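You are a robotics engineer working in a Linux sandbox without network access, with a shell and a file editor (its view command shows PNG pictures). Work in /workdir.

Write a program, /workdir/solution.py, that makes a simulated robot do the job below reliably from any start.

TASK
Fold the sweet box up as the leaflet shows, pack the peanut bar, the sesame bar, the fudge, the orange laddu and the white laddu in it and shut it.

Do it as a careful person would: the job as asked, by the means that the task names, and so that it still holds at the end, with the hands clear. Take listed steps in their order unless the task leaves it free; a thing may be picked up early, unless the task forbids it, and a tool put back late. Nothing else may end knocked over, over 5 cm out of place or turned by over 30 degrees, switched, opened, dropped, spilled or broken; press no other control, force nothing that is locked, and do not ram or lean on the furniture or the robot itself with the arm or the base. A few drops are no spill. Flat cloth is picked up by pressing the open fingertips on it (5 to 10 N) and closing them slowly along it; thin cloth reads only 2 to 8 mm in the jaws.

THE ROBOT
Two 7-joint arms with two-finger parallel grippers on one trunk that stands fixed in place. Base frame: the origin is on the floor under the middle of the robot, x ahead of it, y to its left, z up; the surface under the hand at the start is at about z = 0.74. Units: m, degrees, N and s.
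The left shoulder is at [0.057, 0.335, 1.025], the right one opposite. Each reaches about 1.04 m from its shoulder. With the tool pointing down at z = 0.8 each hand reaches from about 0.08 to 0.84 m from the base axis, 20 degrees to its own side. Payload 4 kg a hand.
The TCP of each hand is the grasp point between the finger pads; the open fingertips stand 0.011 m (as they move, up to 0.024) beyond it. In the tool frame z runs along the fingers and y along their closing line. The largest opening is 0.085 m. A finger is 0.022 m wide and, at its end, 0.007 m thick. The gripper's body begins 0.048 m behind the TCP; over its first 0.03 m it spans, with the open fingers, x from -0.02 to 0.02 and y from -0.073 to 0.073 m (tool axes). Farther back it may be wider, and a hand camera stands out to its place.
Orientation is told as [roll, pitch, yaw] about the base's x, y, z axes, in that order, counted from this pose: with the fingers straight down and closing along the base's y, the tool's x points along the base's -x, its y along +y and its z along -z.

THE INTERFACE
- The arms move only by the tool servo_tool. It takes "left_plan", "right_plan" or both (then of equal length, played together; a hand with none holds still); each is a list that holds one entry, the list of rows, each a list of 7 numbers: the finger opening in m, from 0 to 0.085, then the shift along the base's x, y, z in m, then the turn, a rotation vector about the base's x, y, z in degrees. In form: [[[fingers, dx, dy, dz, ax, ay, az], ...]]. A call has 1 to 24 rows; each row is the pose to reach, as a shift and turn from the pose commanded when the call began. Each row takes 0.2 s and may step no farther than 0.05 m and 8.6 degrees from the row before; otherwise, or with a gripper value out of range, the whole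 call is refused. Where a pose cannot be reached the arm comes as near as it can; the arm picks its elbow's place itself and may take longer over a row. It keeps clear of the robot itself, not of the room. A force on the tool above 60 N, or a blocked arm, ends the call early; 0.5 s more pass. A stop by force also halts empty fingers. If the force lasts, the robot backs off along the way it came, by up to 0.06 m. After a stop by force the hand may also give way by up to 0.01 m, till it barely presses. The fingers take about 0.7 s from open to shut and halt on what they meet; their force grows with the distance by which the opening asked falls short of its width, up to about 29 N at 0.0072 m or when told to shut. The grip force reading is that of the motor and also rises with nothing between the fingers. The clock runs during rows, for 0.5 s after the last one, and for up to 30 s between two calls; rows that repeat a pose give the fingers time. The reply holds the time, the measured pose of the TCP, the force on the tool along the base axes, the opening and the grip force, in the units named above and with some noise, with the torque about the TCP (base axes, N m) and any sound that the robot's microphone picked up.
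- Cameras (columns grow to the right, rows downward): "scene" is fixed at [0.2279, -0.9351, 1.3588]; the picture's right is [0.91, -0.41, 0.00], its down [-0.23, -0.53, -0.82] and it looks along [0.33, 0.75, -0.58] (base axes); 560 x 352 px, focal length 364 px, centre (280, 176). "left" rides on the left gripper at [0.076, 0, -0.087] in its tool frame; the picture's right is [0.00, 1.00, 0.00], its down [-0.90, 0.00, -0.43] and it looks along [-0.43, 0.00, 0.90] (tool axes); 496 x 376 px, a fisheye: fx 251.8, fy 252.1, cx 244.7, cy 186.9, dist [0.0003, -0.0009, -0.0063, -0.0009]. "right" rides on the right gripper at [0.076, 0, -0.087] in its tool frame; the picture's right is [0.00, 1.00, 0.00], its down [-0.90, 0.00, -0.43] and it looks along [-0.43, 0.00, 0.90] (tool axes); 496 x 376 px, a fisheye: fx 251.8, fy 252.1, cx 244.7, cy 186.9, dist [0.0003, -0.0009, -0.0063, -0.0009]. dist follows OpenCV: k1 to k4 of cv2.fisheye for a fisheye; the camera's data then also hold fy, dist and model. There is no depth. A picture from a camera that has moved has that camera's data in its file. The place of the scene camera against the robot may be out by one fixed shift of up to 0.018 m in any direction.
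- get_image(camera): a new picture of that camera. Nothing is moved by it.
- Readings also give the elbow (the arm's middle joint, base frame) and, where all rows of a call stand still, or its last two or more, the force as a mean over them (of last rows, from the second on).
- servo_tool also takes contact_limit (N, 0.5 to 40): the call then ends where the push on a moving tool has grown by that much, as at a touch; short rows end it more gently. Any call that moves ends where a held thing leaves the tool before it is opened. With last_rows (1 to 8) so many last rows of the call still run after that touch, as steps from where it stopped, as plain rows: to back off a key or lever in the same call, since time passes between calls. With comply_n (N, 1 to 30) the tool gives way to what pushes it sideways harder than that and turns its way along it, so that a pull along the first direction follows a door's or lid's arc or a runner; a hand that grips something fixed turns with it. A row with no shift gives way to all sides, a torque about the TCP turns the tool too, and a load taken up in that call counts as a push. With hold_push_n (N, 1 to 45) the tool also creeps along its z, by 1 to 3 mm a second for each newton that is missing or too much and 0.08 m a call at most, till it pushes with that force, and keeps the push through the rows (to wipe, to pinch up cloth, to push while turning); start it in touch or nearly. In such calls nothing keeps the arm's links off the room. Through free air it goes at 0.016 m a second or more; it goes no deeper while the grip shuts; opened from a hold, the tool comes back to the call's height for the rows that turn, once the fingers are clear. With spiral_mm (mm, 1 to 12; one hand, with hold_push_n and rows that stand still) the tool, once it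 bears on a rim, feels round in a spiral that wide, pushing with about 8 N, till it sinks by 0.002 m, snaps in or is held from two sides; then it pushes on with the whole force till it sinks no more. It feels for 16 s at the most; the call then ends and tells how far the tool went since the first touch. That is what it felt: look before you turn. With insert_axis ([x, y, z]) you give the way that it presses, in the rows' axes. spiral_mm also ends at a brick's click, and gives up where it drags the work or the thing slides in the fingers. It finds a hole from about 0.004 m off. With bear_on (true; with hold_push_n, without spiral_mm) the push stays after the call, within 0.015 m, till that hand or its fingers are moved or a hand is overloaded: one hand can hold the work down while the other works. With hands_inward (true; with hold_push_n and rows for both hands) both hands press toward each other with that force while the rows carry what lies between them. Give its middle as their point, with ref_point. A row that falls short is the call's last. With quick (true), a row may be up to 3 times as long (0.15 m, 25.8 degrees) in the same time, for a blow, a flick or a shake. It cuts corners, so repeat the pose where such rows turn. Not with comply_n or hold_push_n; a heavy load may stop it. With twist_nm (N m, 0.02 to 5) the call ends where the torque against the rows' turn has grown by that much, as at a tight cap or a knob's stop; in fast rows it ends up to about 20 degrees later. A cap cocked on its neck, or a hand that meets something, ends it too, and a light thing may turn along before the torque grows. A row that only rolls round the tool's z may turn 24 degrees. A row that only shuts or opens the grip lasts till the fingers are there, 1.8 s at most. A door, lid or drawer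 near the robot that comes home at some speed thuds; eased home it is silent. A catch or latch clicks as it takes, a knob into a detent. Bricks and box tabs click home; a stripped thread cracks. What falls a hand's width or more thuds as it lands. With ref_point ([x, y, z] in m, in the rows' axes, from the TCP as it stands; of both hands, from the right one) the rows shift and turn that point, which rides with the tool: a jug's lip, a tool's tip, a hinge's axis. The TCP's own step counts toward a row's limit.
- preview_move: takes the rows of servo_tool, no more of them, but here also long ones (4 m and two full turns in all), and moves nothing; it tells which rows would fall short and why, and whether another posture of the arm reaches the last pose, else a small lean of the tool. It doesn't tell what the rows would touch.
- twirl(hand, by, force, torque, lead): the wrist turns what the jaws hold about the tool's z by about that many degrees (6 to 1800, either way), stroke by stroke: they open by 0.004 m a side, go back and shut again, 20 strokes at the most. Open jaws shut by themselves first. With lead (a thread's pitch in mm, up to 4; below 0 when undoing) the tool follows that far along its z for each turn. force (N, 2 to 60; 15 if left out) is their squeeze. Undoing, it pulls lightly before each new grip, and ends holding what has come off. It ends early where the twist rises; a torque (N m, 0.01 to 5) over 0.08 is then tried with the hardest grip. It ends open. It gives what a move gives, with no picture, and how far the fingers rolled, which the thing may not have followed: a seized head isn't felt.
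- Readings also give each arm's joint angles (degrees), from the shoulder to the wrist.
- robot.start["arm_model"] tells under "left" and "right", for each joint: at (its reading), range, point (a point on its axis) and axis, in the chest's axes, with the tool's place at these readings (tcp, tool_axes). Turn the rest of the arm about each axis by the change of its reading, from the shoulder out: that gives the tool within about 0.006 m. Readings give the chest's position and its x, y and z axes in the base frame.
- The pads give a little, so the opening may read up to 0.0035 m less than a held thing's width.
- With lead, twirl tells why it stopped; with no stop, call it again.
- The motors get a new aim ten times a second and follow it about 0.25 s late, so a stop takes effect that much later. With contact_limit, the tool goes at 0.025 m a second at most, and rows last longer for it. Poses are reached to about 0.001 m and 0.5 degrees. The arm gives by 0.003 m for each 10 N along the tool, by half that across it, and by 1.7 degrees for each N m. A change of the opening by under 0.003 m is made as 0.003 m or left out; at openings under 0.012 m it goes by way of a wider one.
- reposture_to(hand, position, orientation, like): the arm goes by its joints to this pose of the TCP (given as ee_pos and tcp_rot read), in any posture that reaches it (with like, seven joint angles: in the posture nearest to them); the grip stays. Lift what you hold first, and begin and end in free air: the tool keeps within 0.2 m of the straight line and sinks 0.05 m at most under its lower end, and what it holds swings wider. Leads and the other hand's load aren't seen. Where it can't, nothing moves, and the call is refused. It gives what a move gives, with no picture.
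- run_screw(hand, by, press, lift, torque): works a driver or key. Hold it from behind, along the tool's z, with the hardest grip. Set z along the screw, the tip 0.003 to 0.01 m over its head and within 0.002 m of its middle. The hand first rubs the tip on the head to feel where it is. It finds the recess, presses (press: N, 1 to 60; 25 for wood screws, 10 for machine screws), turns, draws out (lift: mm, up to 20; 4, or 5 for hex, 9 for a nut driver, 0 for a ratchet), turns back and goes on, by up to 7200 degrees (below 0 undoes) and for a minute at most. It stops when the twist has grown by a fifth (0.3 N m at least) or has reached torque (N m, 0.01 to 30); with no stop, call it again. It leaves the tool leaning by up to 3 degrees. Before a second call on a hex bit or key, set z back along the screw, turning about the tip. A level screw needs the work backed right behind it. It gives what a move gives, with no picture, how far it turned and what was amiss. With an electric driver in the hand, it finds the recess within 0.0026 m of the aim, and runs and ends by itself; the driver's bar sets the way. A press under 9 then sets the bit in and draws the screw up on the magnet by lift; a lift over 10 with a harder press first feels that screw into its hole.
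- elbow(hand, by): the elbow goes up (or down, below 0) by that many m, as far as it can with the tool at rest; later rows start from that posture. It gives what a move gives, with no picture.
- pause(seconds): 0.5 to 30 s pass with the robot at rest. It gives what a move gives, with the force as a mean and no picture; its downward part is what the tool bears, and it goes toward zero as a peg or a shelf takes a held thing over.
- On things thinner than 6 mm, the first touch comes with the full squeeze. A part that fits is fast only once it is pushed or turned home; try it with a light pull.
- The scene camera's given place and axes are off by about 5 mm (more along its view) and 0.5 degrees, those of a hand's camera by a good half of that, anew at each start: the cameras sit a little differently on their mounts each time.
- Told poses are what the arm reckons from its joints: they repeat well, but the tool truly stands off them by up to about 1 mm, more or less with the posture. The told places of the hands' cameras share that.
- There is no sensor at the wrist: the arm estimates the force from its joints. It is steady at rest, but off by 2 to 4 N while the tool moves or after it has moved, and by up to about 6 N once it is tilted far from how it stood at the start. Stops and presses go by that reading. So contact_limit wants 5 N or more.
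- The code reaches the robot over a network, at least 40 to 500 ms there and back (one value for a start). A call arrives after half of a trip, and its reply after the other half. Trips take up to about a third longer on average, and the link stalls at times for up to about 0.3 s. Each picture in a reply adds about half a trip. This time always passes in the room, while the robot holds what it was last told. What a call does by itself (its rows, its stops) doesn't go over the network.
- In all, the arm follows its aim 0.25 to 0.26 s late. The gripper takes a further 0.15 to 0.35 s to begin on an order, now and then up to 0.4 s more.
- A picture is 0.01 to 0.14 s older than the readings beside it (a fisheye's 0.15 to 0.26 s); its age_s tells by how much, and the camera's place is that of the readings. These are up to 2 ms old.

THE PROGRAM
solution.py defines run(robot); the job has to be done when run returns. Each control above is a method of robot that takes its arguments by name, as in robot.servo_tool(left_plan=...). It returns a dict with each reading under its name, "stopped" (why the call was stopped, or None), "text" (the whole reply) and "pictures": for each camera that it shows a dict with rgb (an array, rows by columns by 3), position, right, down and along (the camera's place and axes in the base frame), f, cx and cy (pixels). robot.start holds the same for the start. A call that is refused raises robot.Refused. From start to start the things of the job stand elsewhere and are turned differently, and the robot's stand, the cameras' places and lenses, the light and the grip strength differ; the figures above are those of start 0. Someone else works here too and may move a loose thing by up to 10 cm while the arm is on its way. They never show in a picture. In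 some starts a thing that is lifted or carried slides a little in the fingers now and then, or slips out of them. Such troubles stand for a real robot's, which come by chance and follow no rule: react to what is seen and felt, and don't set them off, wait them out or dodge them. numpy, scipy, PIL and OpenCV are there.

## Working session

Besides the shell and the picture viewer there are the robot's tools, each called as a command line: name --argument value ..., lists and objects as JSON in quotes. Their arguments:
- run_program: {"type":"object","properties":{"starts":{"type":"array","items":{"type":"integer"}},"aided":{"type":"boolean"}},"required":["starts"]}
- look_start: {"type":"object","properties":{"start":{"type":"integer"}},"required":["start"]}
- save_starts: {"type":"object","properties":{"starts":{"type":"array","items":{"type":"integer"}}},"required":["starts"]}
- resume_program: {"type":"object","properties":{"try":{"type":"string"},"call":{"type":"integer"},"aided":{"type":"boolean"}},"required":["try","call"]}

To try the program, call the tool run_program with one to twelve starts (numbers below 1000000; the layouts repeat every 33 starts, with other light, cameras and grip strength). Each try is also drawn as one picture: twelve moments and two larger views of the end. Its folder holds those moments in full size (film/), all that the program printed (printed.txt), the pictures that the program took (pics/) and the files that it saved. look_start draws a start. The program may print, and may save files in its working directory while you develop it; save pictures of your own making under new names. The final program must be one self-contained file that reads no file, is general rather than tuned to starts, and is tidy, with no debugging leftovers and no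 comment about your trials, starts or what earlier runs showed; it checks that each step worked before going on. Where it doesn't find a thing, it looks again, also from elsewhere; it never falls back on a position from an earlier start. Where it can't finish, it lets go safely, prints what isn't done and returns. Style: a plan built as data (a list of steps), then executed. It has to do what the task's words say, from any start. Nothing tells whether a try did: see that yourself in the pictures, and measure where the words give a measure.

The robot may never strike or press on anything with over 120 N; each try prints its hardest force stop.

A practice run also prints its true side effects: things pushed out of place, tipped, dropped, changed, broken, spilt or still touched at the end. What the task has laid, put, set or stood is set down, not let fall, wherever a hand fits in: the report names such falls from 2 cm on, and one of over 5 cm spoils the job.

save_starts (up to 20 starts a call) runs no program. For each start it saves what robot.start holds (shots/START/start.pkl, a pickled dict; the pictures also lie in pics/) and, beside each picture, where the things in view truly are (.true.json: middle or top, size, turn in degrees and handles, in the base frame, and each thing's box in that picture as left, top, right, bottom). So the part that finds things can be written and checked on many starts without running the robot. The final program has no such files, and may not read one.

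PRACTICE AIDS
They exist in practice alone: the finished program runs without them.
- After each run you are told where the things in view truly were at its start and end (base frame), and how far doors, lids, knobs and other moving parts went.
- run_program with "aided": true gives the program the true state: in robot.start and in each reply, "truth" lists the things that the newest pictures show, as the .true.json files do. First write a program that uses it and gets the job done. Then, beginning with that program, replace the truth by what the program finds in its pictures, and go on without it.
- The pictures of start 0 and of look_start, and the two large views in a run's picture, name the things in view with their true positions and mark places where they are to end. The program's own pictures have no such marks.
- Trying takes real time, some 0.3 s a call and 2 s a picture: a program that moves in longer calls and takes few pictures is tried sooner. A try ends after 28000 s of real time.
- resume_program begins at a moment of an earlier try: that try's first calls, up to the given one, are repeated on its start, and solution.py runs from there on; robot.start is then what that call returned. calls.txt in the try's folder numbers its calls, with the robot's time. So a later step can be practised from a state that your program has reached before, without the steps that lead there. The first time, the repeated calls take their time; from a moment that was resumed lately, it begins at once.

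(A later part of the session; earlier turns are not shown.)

run_program --starts '[133,128,19,25]' --aided true

```text
start 133: the program ran to its end; ended at 1241 s after 672 calls; force stops 0; side effects: orange laddu was let fall 3 cm into its place; picture: runs/092_start133/film.png
truly, at the start (base frame, m): sweet box middle [0.596, -0.326, 0.741], turned 172.0 degrees; peanut bar middle [0.62, 0.061, 0.75], turned 104.0 degrees; sweet box inside top [0.596, -0.328, 0.743], turned 172.0 degrees; sesame bar middle [0.528, 0.067, 0.75], turned -9.0 degrees; fudge middle [0.634, 0.146, 0.751], turned 8.0 degrees; orange laddu middle [0.517, 0.189, 0.756], turned -37.0 degrees; white laddu middle [0.756, 0.044, 0.756], turned -58.0 degrees; sweet box right side middle [0.48, -0.31, 0.741], turned to 0.0 degrees (shut 90.0, open 0.0); sweet box right front ear middle [0.496, -0.189, 0.741], turned to -0.0 degrees (shut 90.0, open 0.0); sweet box right back ear middle [0.463, -0.431, 0.741], turned to 0.0 degrees (shut 90.0, open 0.0); sweet box front wall middle [0.612, -0.205, 0.741], turned to -0.0 degrees (shut 90.0, open 0.0); sweet box back wall middle [0.579, -0.447, 0.741], turned to -0.0 degrees (shut 90.0, open 0.0); sweet box wall top middle [0.616, -0.177, 0.741], turned to -0.0 degrees (shut 90.0, open 0.0); sweet box inner wall middle [0.62, -0.148, 0.741], turned to 0.0 degrees (shut 90.0, open 0.0); sweet box right lid wing middle [0.457, -0.552, 0.741], turned to 0.0 degrees (shut 90.0, open 0.0); sweet box left side middle [0.712, -0.342, 0.741], turned to 0.0 degrees (shut 90.0, open 0.0)
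truly, at the end (base frame, m): sweet box middle [0.522, -0.164, 0.741], turned 180.0 degrees; peanut bar middle [0.552, -0.2, 0.753], turned 0.0 degrees; sweet box inside top [0.522, -0.166, 0.743], turned 180.0 degrees; sesame bar middle [0.492, -0.203, 0.753], turned 0.0 degrees; fudge middle [0.522, -0.119, 0.754], turned 0.0 degrees; orange laddu middle [0.469, -0.124, 0.762], turned -48.0 degrees; white laddu middle [0.756, 0.044, 0.756], turned -58.0 degrees; sweet box wall top middle [0.523, -0.071, 0.793], turned to 88.2 degrees (shut 90.0, open 0.0); sweet box right side middle [0.431, -0.164, 0.767], turned to 89.3 degrees (shut 90.0, open 0.0); sweet box inner wall middle [0.523, -0.075, 0.768], turned to 90.9 degrees (shut 90.0, open 0.0); sweet box front wall middle [0.523, -0.068, 0.767], turned to 89.4 degrees (shut 90.0, open 0.0); sweet box lid flap middle [0.522, -0.475, 0.87], turned to 43.6 degrees (shut 90.0, open 0.0); sweet box left front ear middle [0.585, -0.071, 0.767], turned to 89.6 degrees (shut 90.0, open 0.0); sweet box right back ear middle [0.459, -0.258, 0.767], turned to 89.7 degrees (shut 90.0, open 0.0); sweet box left side middle [0.614, -0.165, 0.767], turned to 89.3 degrees (shut 90.0, open 0.0); sweet box right lid wing middle [0.436, -0.381, 0.827], turned to 93.1 degrees (shut 90.0, open 0.0)
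truly, parts that move: sweet box right side turns from 90 (shut) to 0 (open) degrees: 0 at the start, 0 to 161.5 on the way, 89.3 at the end; sweet box right front ear turns from 90 (shut) to 0 (open) degrees: -0 at the start, -78.9 to 133 on the way, 89.6 at the end; sweet box right back ear turns from 90 (shut) to 0 (open) degrees: 0 at the start, -78.9 to 172 on the way, 89.7 at the end; sweet box front wall turns from 90 (shut) to 0 (open) degrees: -0 at the start, -0 to 91.6 on the way, 89.4 at the end; sweet box back wall turns from 90 (shut) to 0 (open) degrees: -0 at the start, -0.9 to 90.5 on the way, 27.3 at the end; sweet box wall top turns from 90 (shut) to 0 (open) degrees: -0 at the start, -0 to 92.4 on the way, 88.2 at the end; sweet box inner wall turns from 90 (shut) to 0 (open) degrees: 0 at the start, 0 to 118.7 on the way, 90.9 at the end; sweet box right lid wing turns from 90 (shut) to 0 (open) degrees: 0 at the start, 0 to 172 on the way, 93.1 at the end

start 128: the program ran to its end; ended at 1067 s after 550 calls; force stops 0; side effects: wj sesame broken; picture: runs/092_start128/film.png
truly, at the start (base frame, m): sweet box middle [0.639, -0.202, 0.741], turned -173.0 degrees; peanut bar middle [0.682, 0.074, 0.75], turned -79.0 degrees; sweet box inside top [0.639, -0.204, 0.743], turned -173.0 degrees; sesame bar middle [0.591, 0.171, 0.75], turned -28.0 degrees; fudge middle [0.844, 0.193, 0.751], turned -98.0 degrees; orange laddu middle [0.502, 0.168, 0.756], turned -63.0 degrees; white laddu middle [0.678, 0.278, 0.756], turned -19.0 degrees; sweet box right side middle [0.523, -0.217, 0.741], turned to 0.0 degrees (shut 90.0, open 0.0); sweet box right front ear middle [0.508, -0.095, 0.741], turned to -0.0 degrees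 (shut 90.0, open 0.0); sweet box right back ear middle [0.538, -0.337, 0.741], turned to 0.0 degrees (shut 90.0, open 0.0); sweet box front wall middle [0.624, -0.081, 0.741], turned to -0.0 degrees (shut 90.0, open 0.0); sweet box back wall middle [0.654, -0.323, 0.741], turned to -0.0 degrees (shut 90.0, open 0.0); sweet box wall top middle [0.62, -0.052, 0.741], turned to -0.0 degrees (shut 90.0, open 0.0); sweet box inner wall middle [0.617, -0.024, 0.741], turned to 0.0 degrees (shut 90.0, open 0.0); sweet box left side middle [0.755, -0.188, 0.741], turned to 0.0 degrees (shut 90.0, open 0.0); sweet box right lid wing middle [0.563, -0.456, 0.741], turned to 0.0 degrees (shut 90.0, open 0.0)
truly, at the end (base frame, m): sweet box middle [0.571, -0.118, 0.741], turned 179.0 degrees; peanut bar middle [0.601, -0.152, 0.753], turned 179.0 degrees; sweet box inside top [0.571, -0.12, 0.743], turned 179.0 degrees; sesame bar middle [0.6, 0.128, 0.75], turned -2.0 degrees; fudge middle [0.844, 0.193, 0.751], turned -98.0 degrees; orange laddu middle [0.502, 0.168, 0.756], turned -63.0 degrees; white laddu middle [0.678, 0.278, 0.756], turned -19.0 degrees; sweet box wall top middle [0.573, -0.025, 0.793], turned to 86.6 degrees (shut 90.0, open 0.0); sweet box front wall middle [0.573, -0.022, 0.767], turned to 89.4 degrees (shut 90.0, open 0.0); sweet box left front ear middle [0.636, -0.026, 0.767], turned to 89.6 degrees (shut 90.0, open 0.0); sweet box inner wall middle [0.573, -0.029, 0.768], turned to 92.6 degrees (shut 90.0, open 0.0); sweet box lid flap middle [0.564, -0.434, 0.861], turned to 45.4 degrees (shut 90.0, open 0.0); sweet box right lid wing middle [0.48, -0.337, 0.822], turned to 91.0 degrees (shut 90.0, open 0.0); sweet box left lid wing middle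 [0.653, -0.34, 0.822], turned to 89.5 degrees (shut 90.0, open 0.0); sweet box left side middle [0.663, -0.12, 0.767], turned to 89.1 degrees (shut 90.0, open 0.0); sweet box lid middle [0.566, -0.344, 0.803], turned to -1.2 degrees (shut 90.0, open 0.0)
truly, parts that move: sweet box right side turns from 90 (shut) to 0 (open) degrees: 0 at the start, 0 to 161.4 on the way, 89.2 at the end; sweet box right front ear turns from 90 (shut) to 0 (open) degrees: -0 at the start, -78.9 to 133.5 on the way, 89.6 at the end; sweet box right back ear turns from 90 (shut) to 0 (open) degrees: 0 at the start, -78.9 to 172 on the way, 89 at the end; sweet box front wall turns from 90 (shut) to 0 (open) degrees: -0 at the start, -0 to 91.9 on the way, 89.4 at the end; sweet box back wall turns from 90 (shut) to 0 (open) degrees: -0 at the start, -1.2 to 26.7 on the way, 26.1 at the end; sweet box wall top turns from 90 (shut) to 0 (open) degrees: -0 at the start, -0 to 91 on the way, 86.6 at the end; sweet box inner wall turns from 90 (shut) to 0 (open) degrees: 0 at the start, 0 to 122 on the way, 92.6 at the end; sweet box left side turns from 90 (shut) to 0 (open) degrees: 0 at the start, 0 to 160.6 on the way, 89.1 at the end

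start 19: the program ran to its end; ended at 993 s after 594 calls; force stops 0; side effects: wj fudge was dropped, not set down; fudge was let fall 7 cm into its place; picture: runs/092_start19/film.png
truly, at the start (base frame, m): sweet box middle [0.613, -0.16, 0.741], turned 179.0 degrees; peanut bar middle [0.688, 0.139, 0.75], turned -86.0 degrees; sweet box inside top [0.613, -0.162, 0.743], turned 179.0 degrees; sesame bar middle [0.655, 0.297, 0.75], turned -92.0 degrees; fudge middle [0.493, 0.278, 0.751], turned 94.0 degrees; orange laddu middle [0.519, 0.138, 0.756], turned 178.0 degrees; white laddu middle [0.795, 0.105, 0.756], turned 117.0 degrees; sweet box right side middle [0.496, -0.158, 0.741], turned to 0.0 degrees (shut 90.0, open 0.0); sweet box right front ear middle [0.498, -0.036, 0.741], turned to -0.0 degrees (shut 90.0, open 0.0); sweet box right back ear middle [0.495, -0.28, 0.741], turned to 0.0 degrees (shut 90.0, open 0.0); sweet box front wall middle [0.615, -0.038, 0.741], turned to -0.0 degrees (shut 90.0, open 0.0); sweet box wall top middle [0.615, -0.009, 0.741], turned to -0.0 degrees (shut 90.0, open 0.0); sweet box inner wall middle [0.616, 0.02, 0.741], turned to 0.0 degrees (shut 90.0, open 0.0); sweet box back wall middle [0.612, -0.282, 0.741], turned to -0.0 degrees (shut 90.0, open 0.0); sweet box left side middle [0.73, -0.162, 0.741], turned to 0.0 degrees (shut 90.0, open 0.0); sweet box left front ear middle [0.732, -0.039, 0.741], turned to -0.0 degrees (shut 90.0, open 0.0)
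truly, at the end (base frame, m): sweet box middle [0.518, -0.173, 0.741], turned 179.0 degrees; peanut bar middle [0.549, -0.209, 0.753], turned 179.0 degrees; sweet box inside top [0.518, -0.175, 0.743], turned 179.0 degrees; sesame bar middle [0.489, -0.209, 0.753], turned 179.0 degrees; fudge middle [0.515, -0.052, 0.751], turned 90.0 degrees; orange laddu middle [0.519, 0.138, 0.756], turned 178.0 degrees; white laddu middle [0.795, 0.105, 0.756], turned 117.0 degrees; sweet box wall top middle [0.52, -0.08, 0.793], turned to 86.9 degrees (shut 90.0, open 0.0); sweet box front wall middle [0.52, -0.077, 0.767], turned to 89.4 degrees (shut 90.0, open 0.0); sweet box inner wall middle [0.52, -0.084, 0.768], turned to 92.3 degrees (shut 90.0, open 0.0); sweet box left front ear middle [0.583, -0.081, 0.767], turned to 89.6 degrees (shut 90.0, open 0.0); sweet box right side middle [0.427, -0.172, 0.767], turned to 89.2 degrees (shut 90.0, open 0.0); sweet box left side middle [0.61, -0.175, 0.767], turned to 89.1 degrees (shut 90.0, open 0.0); sweet box lid flap middle [0.512, -0.488, 0.863], turned to 44.0 degrees (shut 90.0, open 0.0); sweet box right back ear middle [0.453, -0.266, 0.767], turned to 88.4 degrees (shut 90.0, open 0.0); sweet box left back ear middle [0.58, -0.269, 0.767], turned to 88.0 degrees (shut 90.0, open 0.0)
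truly, parts that move: sweet box right side turns from 90 (shut) to 0 (open) degrees: 0 at the start, 0 to 161.5 on the way, 89.2 at the end; sweet box right front ear turns from 90 (shut) to 0 (open) degrees: -0 at the start, -78.9 to 132.4 on the way, 89.6 at the end; sweet box right back ear turns from 90 (shut) to 0 (open) degrees: 0 at the start, -78.9 to 172 on the way, 88.4 at the end; sweet box front wall turns from 90 (shut) to 0 (open) degrees: -0 at the start, -0 to 91.6 on the way, 89.4 at the end; sweet box wall top turns from 90 (shut) to 0 (open) degrees: -0 at the start, -0 to 91.2 on the way, 86.9 at the end; sweet box inner wall turns from 90 (shut) to 0 (open) degrees: 0 at the start, 0 to 118.2 on the way, 92.3 at the end; sweet box back wall turns from 90 (shut) to 0 (open) degrees: -0 at the start, -1.1 to 26.7 on the way, 26.1 at the end; sweet box left side turns from 90 (shut) to 0 (open) degrees: 0 at the start, 0 to 160.6 on the way, 89.1 at the end

start 25: the program ran to its end; ended at 1140 s after 693 calls; force stops 0; side effects: none; picture: runs/092_start25/film.png
truly, at the start (base frame, m): sweet box middle [0.649, -0.227, 0.741], turned -180.0 degrees; peanut bar middle [0.791, 0.273, 0.75], turned 2.0 degrees; sweet box inside top [0.649, -0.228, 0.743], turned -180.0 degrees; sesame bar middle [0.796, 0.085, 0.75], turned 179.0 degrees; fudge middle [0.968, 0.068, 0.751], turned -98.0 degrees; orange laddu middle [0.728, 0.105, 0.756], turned -65.0 degrees; white laddu middle [0.714, 0.24, 0.756], turned 57.0 degrees; sweet box right front ear middle [0.531, -0.105, 0.741], turned to -0.0 degrees (shut 90.0, open 0.0); sweet box right side middle [0.532, -0.227, 0.741], turned to 0.0 degrees (shut 90.0, open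 0.0); sweet box front wall middle [0.648, -0.104, 0.741], turned to -0.0 degrees (shut 90.0, open 0.0); sweet box wall top middle [0.648, -0.075, 0.741], turned to -0.0 degrees (shut 90.0, open 0.0); sweet box inner wall middle [0.648, -0.047, 0.741], turned to 0.0 degrees (shut 90.0, open 0.0); sweet box right back ear middle [0.533, -0.349, 0.741], turned to 0.0 degrees (shut 90.0, open 0.0)
truly, at the end (base frame, m): sweet box middle [0.585, -0.082, 0.741], turned 179.0 degrees; peanut bar middle [0.615, -0.119, 0.753], turned -2.0 degrees; sweet box inside top [0.585, -0.084, 0.743], turned 179.0 degrees; sesame bar middle [0.558, -0.13, 0.753], turned 179.0 degrees; fudge middle [0.586, -0.035, 0.754], turned 179.0 degrees; orange laddu middle [0.534, -0.038, 0.759], turned -35.0 degrees; white laddu middle [0.714, 0.24, 0.756], turned 57.0 degrees; sweet box wall top middle [0.587, 0.011, 0.793], turned to 87.9 degrees (shut 90.0, open 0.0); sweet box right side middle [0.493, -0.08, 0.767], turned to 89.1 degrees (shut 90.0, open 0.0); sweet box inner wall middle [0.587, 0.007, 0.768], turned to 91.3 degrees (shut 90.0, open 0.0); sweet box front wall middle [0.587, 0.015, 0.767], turned to 89.4 degrees (shut 90.0, open 0.0); sweet box left front ear middle [0.65, 0.01, 0.767], turned to 89.6 degrees (shut 90.0, open 0.0); sweet box right back ear middle [0.519, -0.175, 0.767], turned to 88.1 degrees (shut 90.0, open 0.0); sweet box left side middle [0.677, -0.084, 0.767], turned to 89.1 degrees (shut 90.0, open 0.0); sweet box back wall middle [0.582, -0.202, 0.753], turned to 26.2 degrees (shut 90.0, open 0.0); sweet box left back ear middle [0.646, -0.178, 0.767], turned to 88.4 degrees (shut 90.0, open 0.0)
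truly, parts that move: sweet box right front ear turns from 90 (shut) to 0 (open) degrees: -0 at the start, -78.9 to 132.6 on the way, 89.6 at the end; sweet box right side turns from 90 (shut) to 0 (open) degrees: 0 at the start, 0 to 161.5 on the way, 89.1 at the end; sweet box front wall turns from 90 (shut) to 0 (open) degrees: -0 at the start, -0 to 91.9 on the way, 89.4 at the end; sweet box wall top turns from 90 (shut) to 0 (open) degrees: -0 at the start, -0 to 90.7 on the way, 87.9 at the end; sweet box inner wall turns from 90 (shut) to 0 (open) degrees: 0 at the start, 0 to 121.2 on the way, 91.3 at the end; sweet box right back ear turns from 90 (shut) to 0 (open) degrees: 0 at the start, -78.9 to 172 on the way, 88.1 at the end; sweet box back wall turns from 90 (shut) to 0 (open) degrees: -0 at the start, -1.4 to 26.6 on the way, 26.2 at the end; sweet box right lid wing turns from 90 (shut) to 0 (open) degrees: 0 at the start, 0 to 172 on the way, 92 at the end
```

```bash
cd /workdir && ls runs | tail -8 && for d in runs/092_start*; do echo "=== $d"; grep -E "^(DD|XX| H)" $d/log.txt | cut -c1-200; tail -3 $d/printed.txt; done
```

```text
091_start128
091_start133
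091_start19
091_start25
092_start128
092_start133
092_start19
092_start25
=== runs/092_start128
DD staged peanut bar 115
 H277 bar 0.06 10
 H277 bar 0.12 10
DD  F284 true [ 76. 194.] y94 t0 |
DD  F290 true [36. 87.] y94 t0 | 0.85 [-1,2,96,0,0] 0.85 [-1,2,96,0,0]
DD  F297 true [ 1. -2.] y94 t0 | 0.89 [-2,1,96,0,0] 0.89 [-2,1,96,0,0]
XX 299 pack the peanut bar: the peanut bar has slipped out of the fingers
DD staged peanut bar 79
 H323 bar 0.02 10
 H323 bar 0.08 10
DD  F330 true [ 63. 170.] y80 t0 |
DD  F336 true [24. 67.] y80 t0 | 0.83 [-1,1,78,0,0] 0.83 [-1,1,78,0,0]
DD  F343 true [ 1. -1.] y80 t0 | 0.87 [-1,1,78,0,0] 0.87 [-1,1,78,0,0]
XX 345 pack the peanut bar: the peanut bar has slipped out of the fingers
 H366 bar 0.26 37
 H366 bar 0.70 37
 H378 bar 0.50 42
 H378 bar 0.64 42
DD staged sesame bar 123
 H400 bar 0.07 10
 H400 bar 0.11 10
DD  F407 true [ 35. 218.] y161 t0 | 0.54 [26,-218,0,0,180] 0.53 [25,-218,2,0,180]
DD  F413 true [ 18. 112.] y161 t0 | 0.83 [-1,1,160,0,180]
DD  F419 true [ 1. -1.] y161 t0 | 0.88 [-2,0,160,0,180] 0.88 [-2,0,160,0,180]
XX 421 pack the sesame bar: the sesame bar has slipped out of the fingers
DD staged sesame bar 80
 H445 bar 0.06 38
 H445 bar 0.19 38
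DD  F452 true [ 49. 157.] y179 t44 | 0.51 [11,-162,0,0,180] 0.50 [11,-161,0,0,180]
DD  F458 true [32. 47.] y179 t44 | 0.73 [-1,0,176,48,1] 0.73 [0,0,172,45,8]
DD  F464 true [1. 0.] y179 t44 | 0.78 [0,1,176,-45,0] 0.78 [0,1,176,-45,0]
DD  F478 true [ 2. -9.] y176 t90 | 0.82 [-1,0,155,90,25] 0.81 [-1,2,3,-87,4]
DD  F494 true [ 2. 46.] y178 t180 | 0.86 [-1,1,176,0,180] 0.86 [-1,1,176,0,180]
DD  F500 true [ 1. -1.] y178 t180 | 0.86 [-2,0,176,0,180] 0.86 [-2,0,176,0,180]
XX 502 pack the sesame bar: the sesame bar has slipped out of the fingers
XX 525 pack the sesame bar: the fingers get no gentle hold
XX 548 pack the sesame bar: the fingers get no gentle hold
XX FAILED
=== runs/092_start133
XX 26 clear the work place: the peanut bar has been moved
 H43 bar 0.23 39
 H43 bar 0.67 39
DD staged peanut bar 166
 H307 bar 0.02 10
 H307 bar 0.10 10
DD  F314 true [118. 242.] y53 t0 |
DD  F320 true [ 73. 152.] y53 t0 |
DD  F326 true [28. 62.] y53 t0 | 0.89 [1,3,52,0,0]
DD  F332 true [-1. -3.] y53 t0 | 0.89 [0,2,52,0,0] 0.64 [81,-9,160,0,-90]
XX 334 pack the peanut bar: the peanut bar has slipped out of the fingers
DD staged peanut bar 92
 H358 bar 0.02 10
 H358 bar 0.08 10
DD  F365 true [ 79. 171.] y30 t0 |
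DD  F371 true [39. 86.] y30 t0 | 0.85 [2,3,28,0,0] 0.85 [2,3,28,0,0]
DD  F377 true [-2. -3.] y30 t0 | 0.85 [0,2,32,0,0] 0.85 [0,2,32,0,0]
XX 379 pack the peanut bar: the peanut bar has slipped out of the fingers
 H395 bar 0.43 44
 H395 bar 0.63 44
DD staged sesame bar 131
 H416 bar 0.10 10
 H416 bar 0.12 10
DD  F423 true [ 26. 206.] y173 t0 | 0.52 [34,-205,0,0,180] 0.52 [34,-206,0,0,180]
DD  F429 true [ 15. 117.] y173 t0 | 0.68 [1,4,172,0,180]
DD  F435 true [-1. -4.] y173 t0 | 0.88 [0,1,172,0,180] 0.88 [0,1,172,0,180]
XX 437 pack the sesame bar: the sesame bar has slipped out of the fingers
DD staged sesame bar 92
 H460 bar 0.08 10
 H460 bar 0.12 10
DD  F467 true [ 31. 185.] y12 t0 | 0.53 [29,-182,2,0,180] 0.52 [29,-182,2,0,180]
DD  F473 true [19. 81.] y12 t0 | 0.78 [-1,1,12,0,180] 0.77 [-1,2,12,0,180]
DD  F479 true [ 1. -1.] y12 t0 | 0.85 [0,3,12,0,180] 0.85 [0,3,12,0,180]
XX 481 pack the sesame bar: the sesame bar has slipped out of the fingers
 H504 bar 0.35 42
 H504 bar 0.66 42
DD staged fudge 94
 H518 square 0.25 11
 H518 square 0.09 11
DD  F525 true [42. 87.] y31 t0 | 0.78 [-1,5,32,0,0] 0.51 [-71,-162,174,0,0]
DD  F531 true [ 1. -5.] y31 t0 | 0.84 [0,4,30,0,0]
XX 533 pack the fudge: the fudge has slipped out of the fingers
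 H549 square 0.53 44
 H549 square 0.59 44
DD staged orange laddu 111
 H563 ball 0.08 19
 H563 ball 0.01 19
DD  F570 true [ 9. 80.] y171 t72 |
DD  F576 true [ -7. -24.] y171 t72 | 0.76 [-1,7,0,0,0]
XX 578 pack the orange laddu: the orange laddu has slipped out of the fingers
 H598 ball 0.08 52
 H598 ball 0.25 52
DD  F605 true [ -5. -11.] y97 t72 | 0.63 [6,5,0,0,0]
XX 607 pack the orange laddu: the orange laddu has slipped out of the fingers
 H628 ball 0.12 56
 H628 ball 0.33 56
DD  F635 true [  1. -18.] y104 t72 |
DD  F641 true [  5. -11.] y104 t72 | 0.50 [3,6,0,0,0]
XX 643 pack the orange laddu: the orange laddu has slipped out of the fingers
 H661 ball 0.14 55
 H661 ball 0.33 55
DD  F668 true [ 3. -3.] y132 t72 | 0.63 [2,3,0,0,0]
XX 670 pack the orange laddu: the orange laddu has slipped out of the fingers
XX FAILED
=== runs/092_start19
DD staged peanut bar 143
 H281 bar 0.01 10
 H281 bar 0.06 10
DD  F288 true [101. 240.] y70 t0 |
DD  F294 true [ 53. 131.] y70 t0 |
DD  F300 true [ 6. 22.] y70 t0 | 0.86 [-1,1,72,0,0] 0.86 [-1,1,72,0,0]
XX 302 pack the peanut bar: the peanut bar has slipped out of the fingers
DD staged peanut bar 82
 H334 bar 0.06 10
 H334 bar 0.11 10
DD  F341 true [ 64. 164.] y48 t0 |
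DD  F347 true [31. 79.] y48 t0 | 0.75 [0,2,48,0,180] 0.75 [0,2,48,0,180]
DD  F353 true [-0. -2.] y48 t0 | 0.81 [-1,2,48,0,180] 0.81 [-1,2,48,0,180]
XX 355 pack the peanut bar: the peanut bar has slipped out of the fingers
 H388 bar 0.26 39
 H388 bar 0.67 39
 H403 bar 0.45 42
 H403 bar 0.56 42
DD staged sesame bar 132
 H424 bar 0.09
 H424 bar 0.16
DD  F431 true [ 70. 212.] y34 t0 |
DD  F437 true [ 37. 112.] y34 t0 | 0.79 [1,1,32,0,180]
DD  F443 true [-1. -1.] y34 t0 | 0.87 [0,0,34,0,180] 0.87 [0,0,34,0,180]
XX 445 pack the sesame bar: the sesame bar has slipped out of the fingers
DD staged sesame bar 71
 H466 bar 0.06 37
 H466 bar 0.22 37
DD  F473 true [ 75. 158.] y179 t41 |
DD  F479 true [40. 52.] y179 t41 | 0.76 [0,0,0,-40,0] 0.76 [0,0,0,-40,0]
DD  F485 true [-0. -0.] y179 t41 | 0.79 [-1,1,0,-42,0] 0.79 [-1,1,0,-42,0]
DD  F499 true [  4. -57.] y4 t1 | 0.84 [0,0,4,0,180] 0.84 [0,0,4,0,180]
DD  F505 true [0. 0.] y4 t1 | 0.84 [-1,2,4,0,180] 0.84 [-1,2,4,0,180]
XX 507 pack the sesame bar: the sesame bar has slipped out of the fingers
 H527 bar 0.42 42
 H527 bar 0.67 42
DD staged fudge 114
 H541 square 0.23 11
 H541 square 0.04 11
DD  F548 true [-5. 73.] y90 t0 | 0.59 [0,1,0,-45,0] 0.54 [-27,-145,0,0,0]
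DD  F554 true [-0. -1.] y90 t0 | 0.75 [-1,0,0,0,0]
XX 556 pack the fudge: the fudge has slipped out of the fingers
XX 568 pack the fudge: the fudge has been moved
XX 580 pack the fudge: the fudge has been moved
XX 592 pack the fudge: the fudge has been moved
XX FAILED
=== runs/092_start25
 H281 bar 0.24 37
 H281 bar 0.66 37
DD staged peanut bar 108
 H294 bar 0.06 10
 H294 bar 0.12 10
DD  F301 true [ 34. 185.] y24 t0 |
DD  F307 true [10. 91.] y24 t0 | 0.80 [1,-1,22,0,180]
DD  F313 true [-1.  1.] y24 t0 | 0.86 [0,1,24,0,0] 0.86 [0,1,24,0,0]
XX 315 pack the peanut bar: the peanut bar has slipped out of the fingers
DD staged peanut bar 108
 H339 bar 0.01 10
 H339 bar 0.04 10
DD  F346 true [ 42. 190.] y26 t0 |
DD  F352 true [25. 98.] y26 t0 | 0.84 [1,0,24,0,0]
DD  F358 true [-1. -0.] y26 t0 | 0.85 [0,0,26,0,0]
XX 360 pack the peanut bar: the peanut bar has slipped out of the fingers
 H382 bar 0.46 42
 H382 bar 0.56 42
 H400 bar 0.47 38
 H400 bar 0.72 38
DD staged sesame bar 129
 H412 bar 0.07 10
 H412 bar 0.13 10
DD  F419 true [ 36. 207.] y67 t0 | 0.51 [24,-207,0,0,180] 0.51 [24,-207,0,0,180]
DD  F425 true [15. 91.] y67 t0 | 0.80 [2,1,68,0,180] 0.80 [2,1,68,0,180]
DD  F431 true [-2. -1.] y67 t0 | 0.88 [0,2,68,0,180] 0.88 [-1,2,68,0,180]
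XX 433 pack the sesame bar: the sesame bar has slipped out of the fingers
DD staged sesame bar 56
 H449 bar 0.07 42
 H449 bar 0.13 42
DD  F456 true [ 27. 153.] y179 t54 | 0.52 [33,-155,0,0,180]
DD  F462 true [10. 49.] y179 t54 | 0.77 [0,0,178,-56,-1] 0.76 [0,1,178,-57,3]
DD  F468 true [-0.  0.] y179 t54 | 0.80 [-1,1,0,-52,0] 0.80 [-1,1,0,-52,0]
DD  F482 true [ 1. -1.] y0 t0 | 0.90 [-1,-1,0,0,180] 0.90 [-1,0,0,0,0]
XX 484 pack the sesame bar: the sesame bar has slipped out of the fingers
 H500 bar 0.41 42
 H500 bar 0.73 42
 H519 square 0.81 40
 H519 square 0.70 40
DD  F526 true [-13.   6.] y66 t0 | 0.84 [0,1,66,0,0]
XX 528 pack the fudge: the fudge has slipped out of the fingers
DD staged fudge 71
 H544 square 0.25 11
 H544 square 0.06 11
DD  F551 true [34. 81.] y35 t0 | 0.70 [1,2,34,0,0] 0.55 [-65,-153,0,0,0]
DD  F557 true [-1. -2.] y35 t0 | 0.76 [0,1,36,0,0]
XX 559 pack the fudge: the fudge has slipped out of the fingers
 H575 square 0.56 44
 H575 square 0.53 44
DD  F582 true [0. 3.] y179 t0 | 0.78 [-1,0,84,0,0] 0.57 [-32,-70,0,0,0]
XX 584 pack the fudge: the fudge has slipped out of the fingers
 H601 square 0.16 47
 H601 square 0.68 47
DD staged orange laddu 106
 H616 ball 0.08 16
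 H616 ball 0.02 16
DD  F623 true [ 77. 123.] y133 t0 |
DD  F629 true [29. 53.] y133 t0 | 0.91 [0,0,0,0,0]
DD  F635 true [0. 0.] y133 t0 | 0.93 [1,1,0,0,0]
XX 637 pack the orange laddu: the orange laddu has slipped out of the fingers
 H657 ball 0.49 49
 H657 ball 0.43 49
DD  F664 true [1. 1.] y145 t0 | 0.86 [0,-1,0,0,0]
XX 666 pack the orange laddu: the orange laddu has slipped out of the fingers
XX 678 pack the orange laddu: the orange laddu has been moved
XX 691 pack the orange laddu: the fingers came down on the orange laddu
XX FAILED
```

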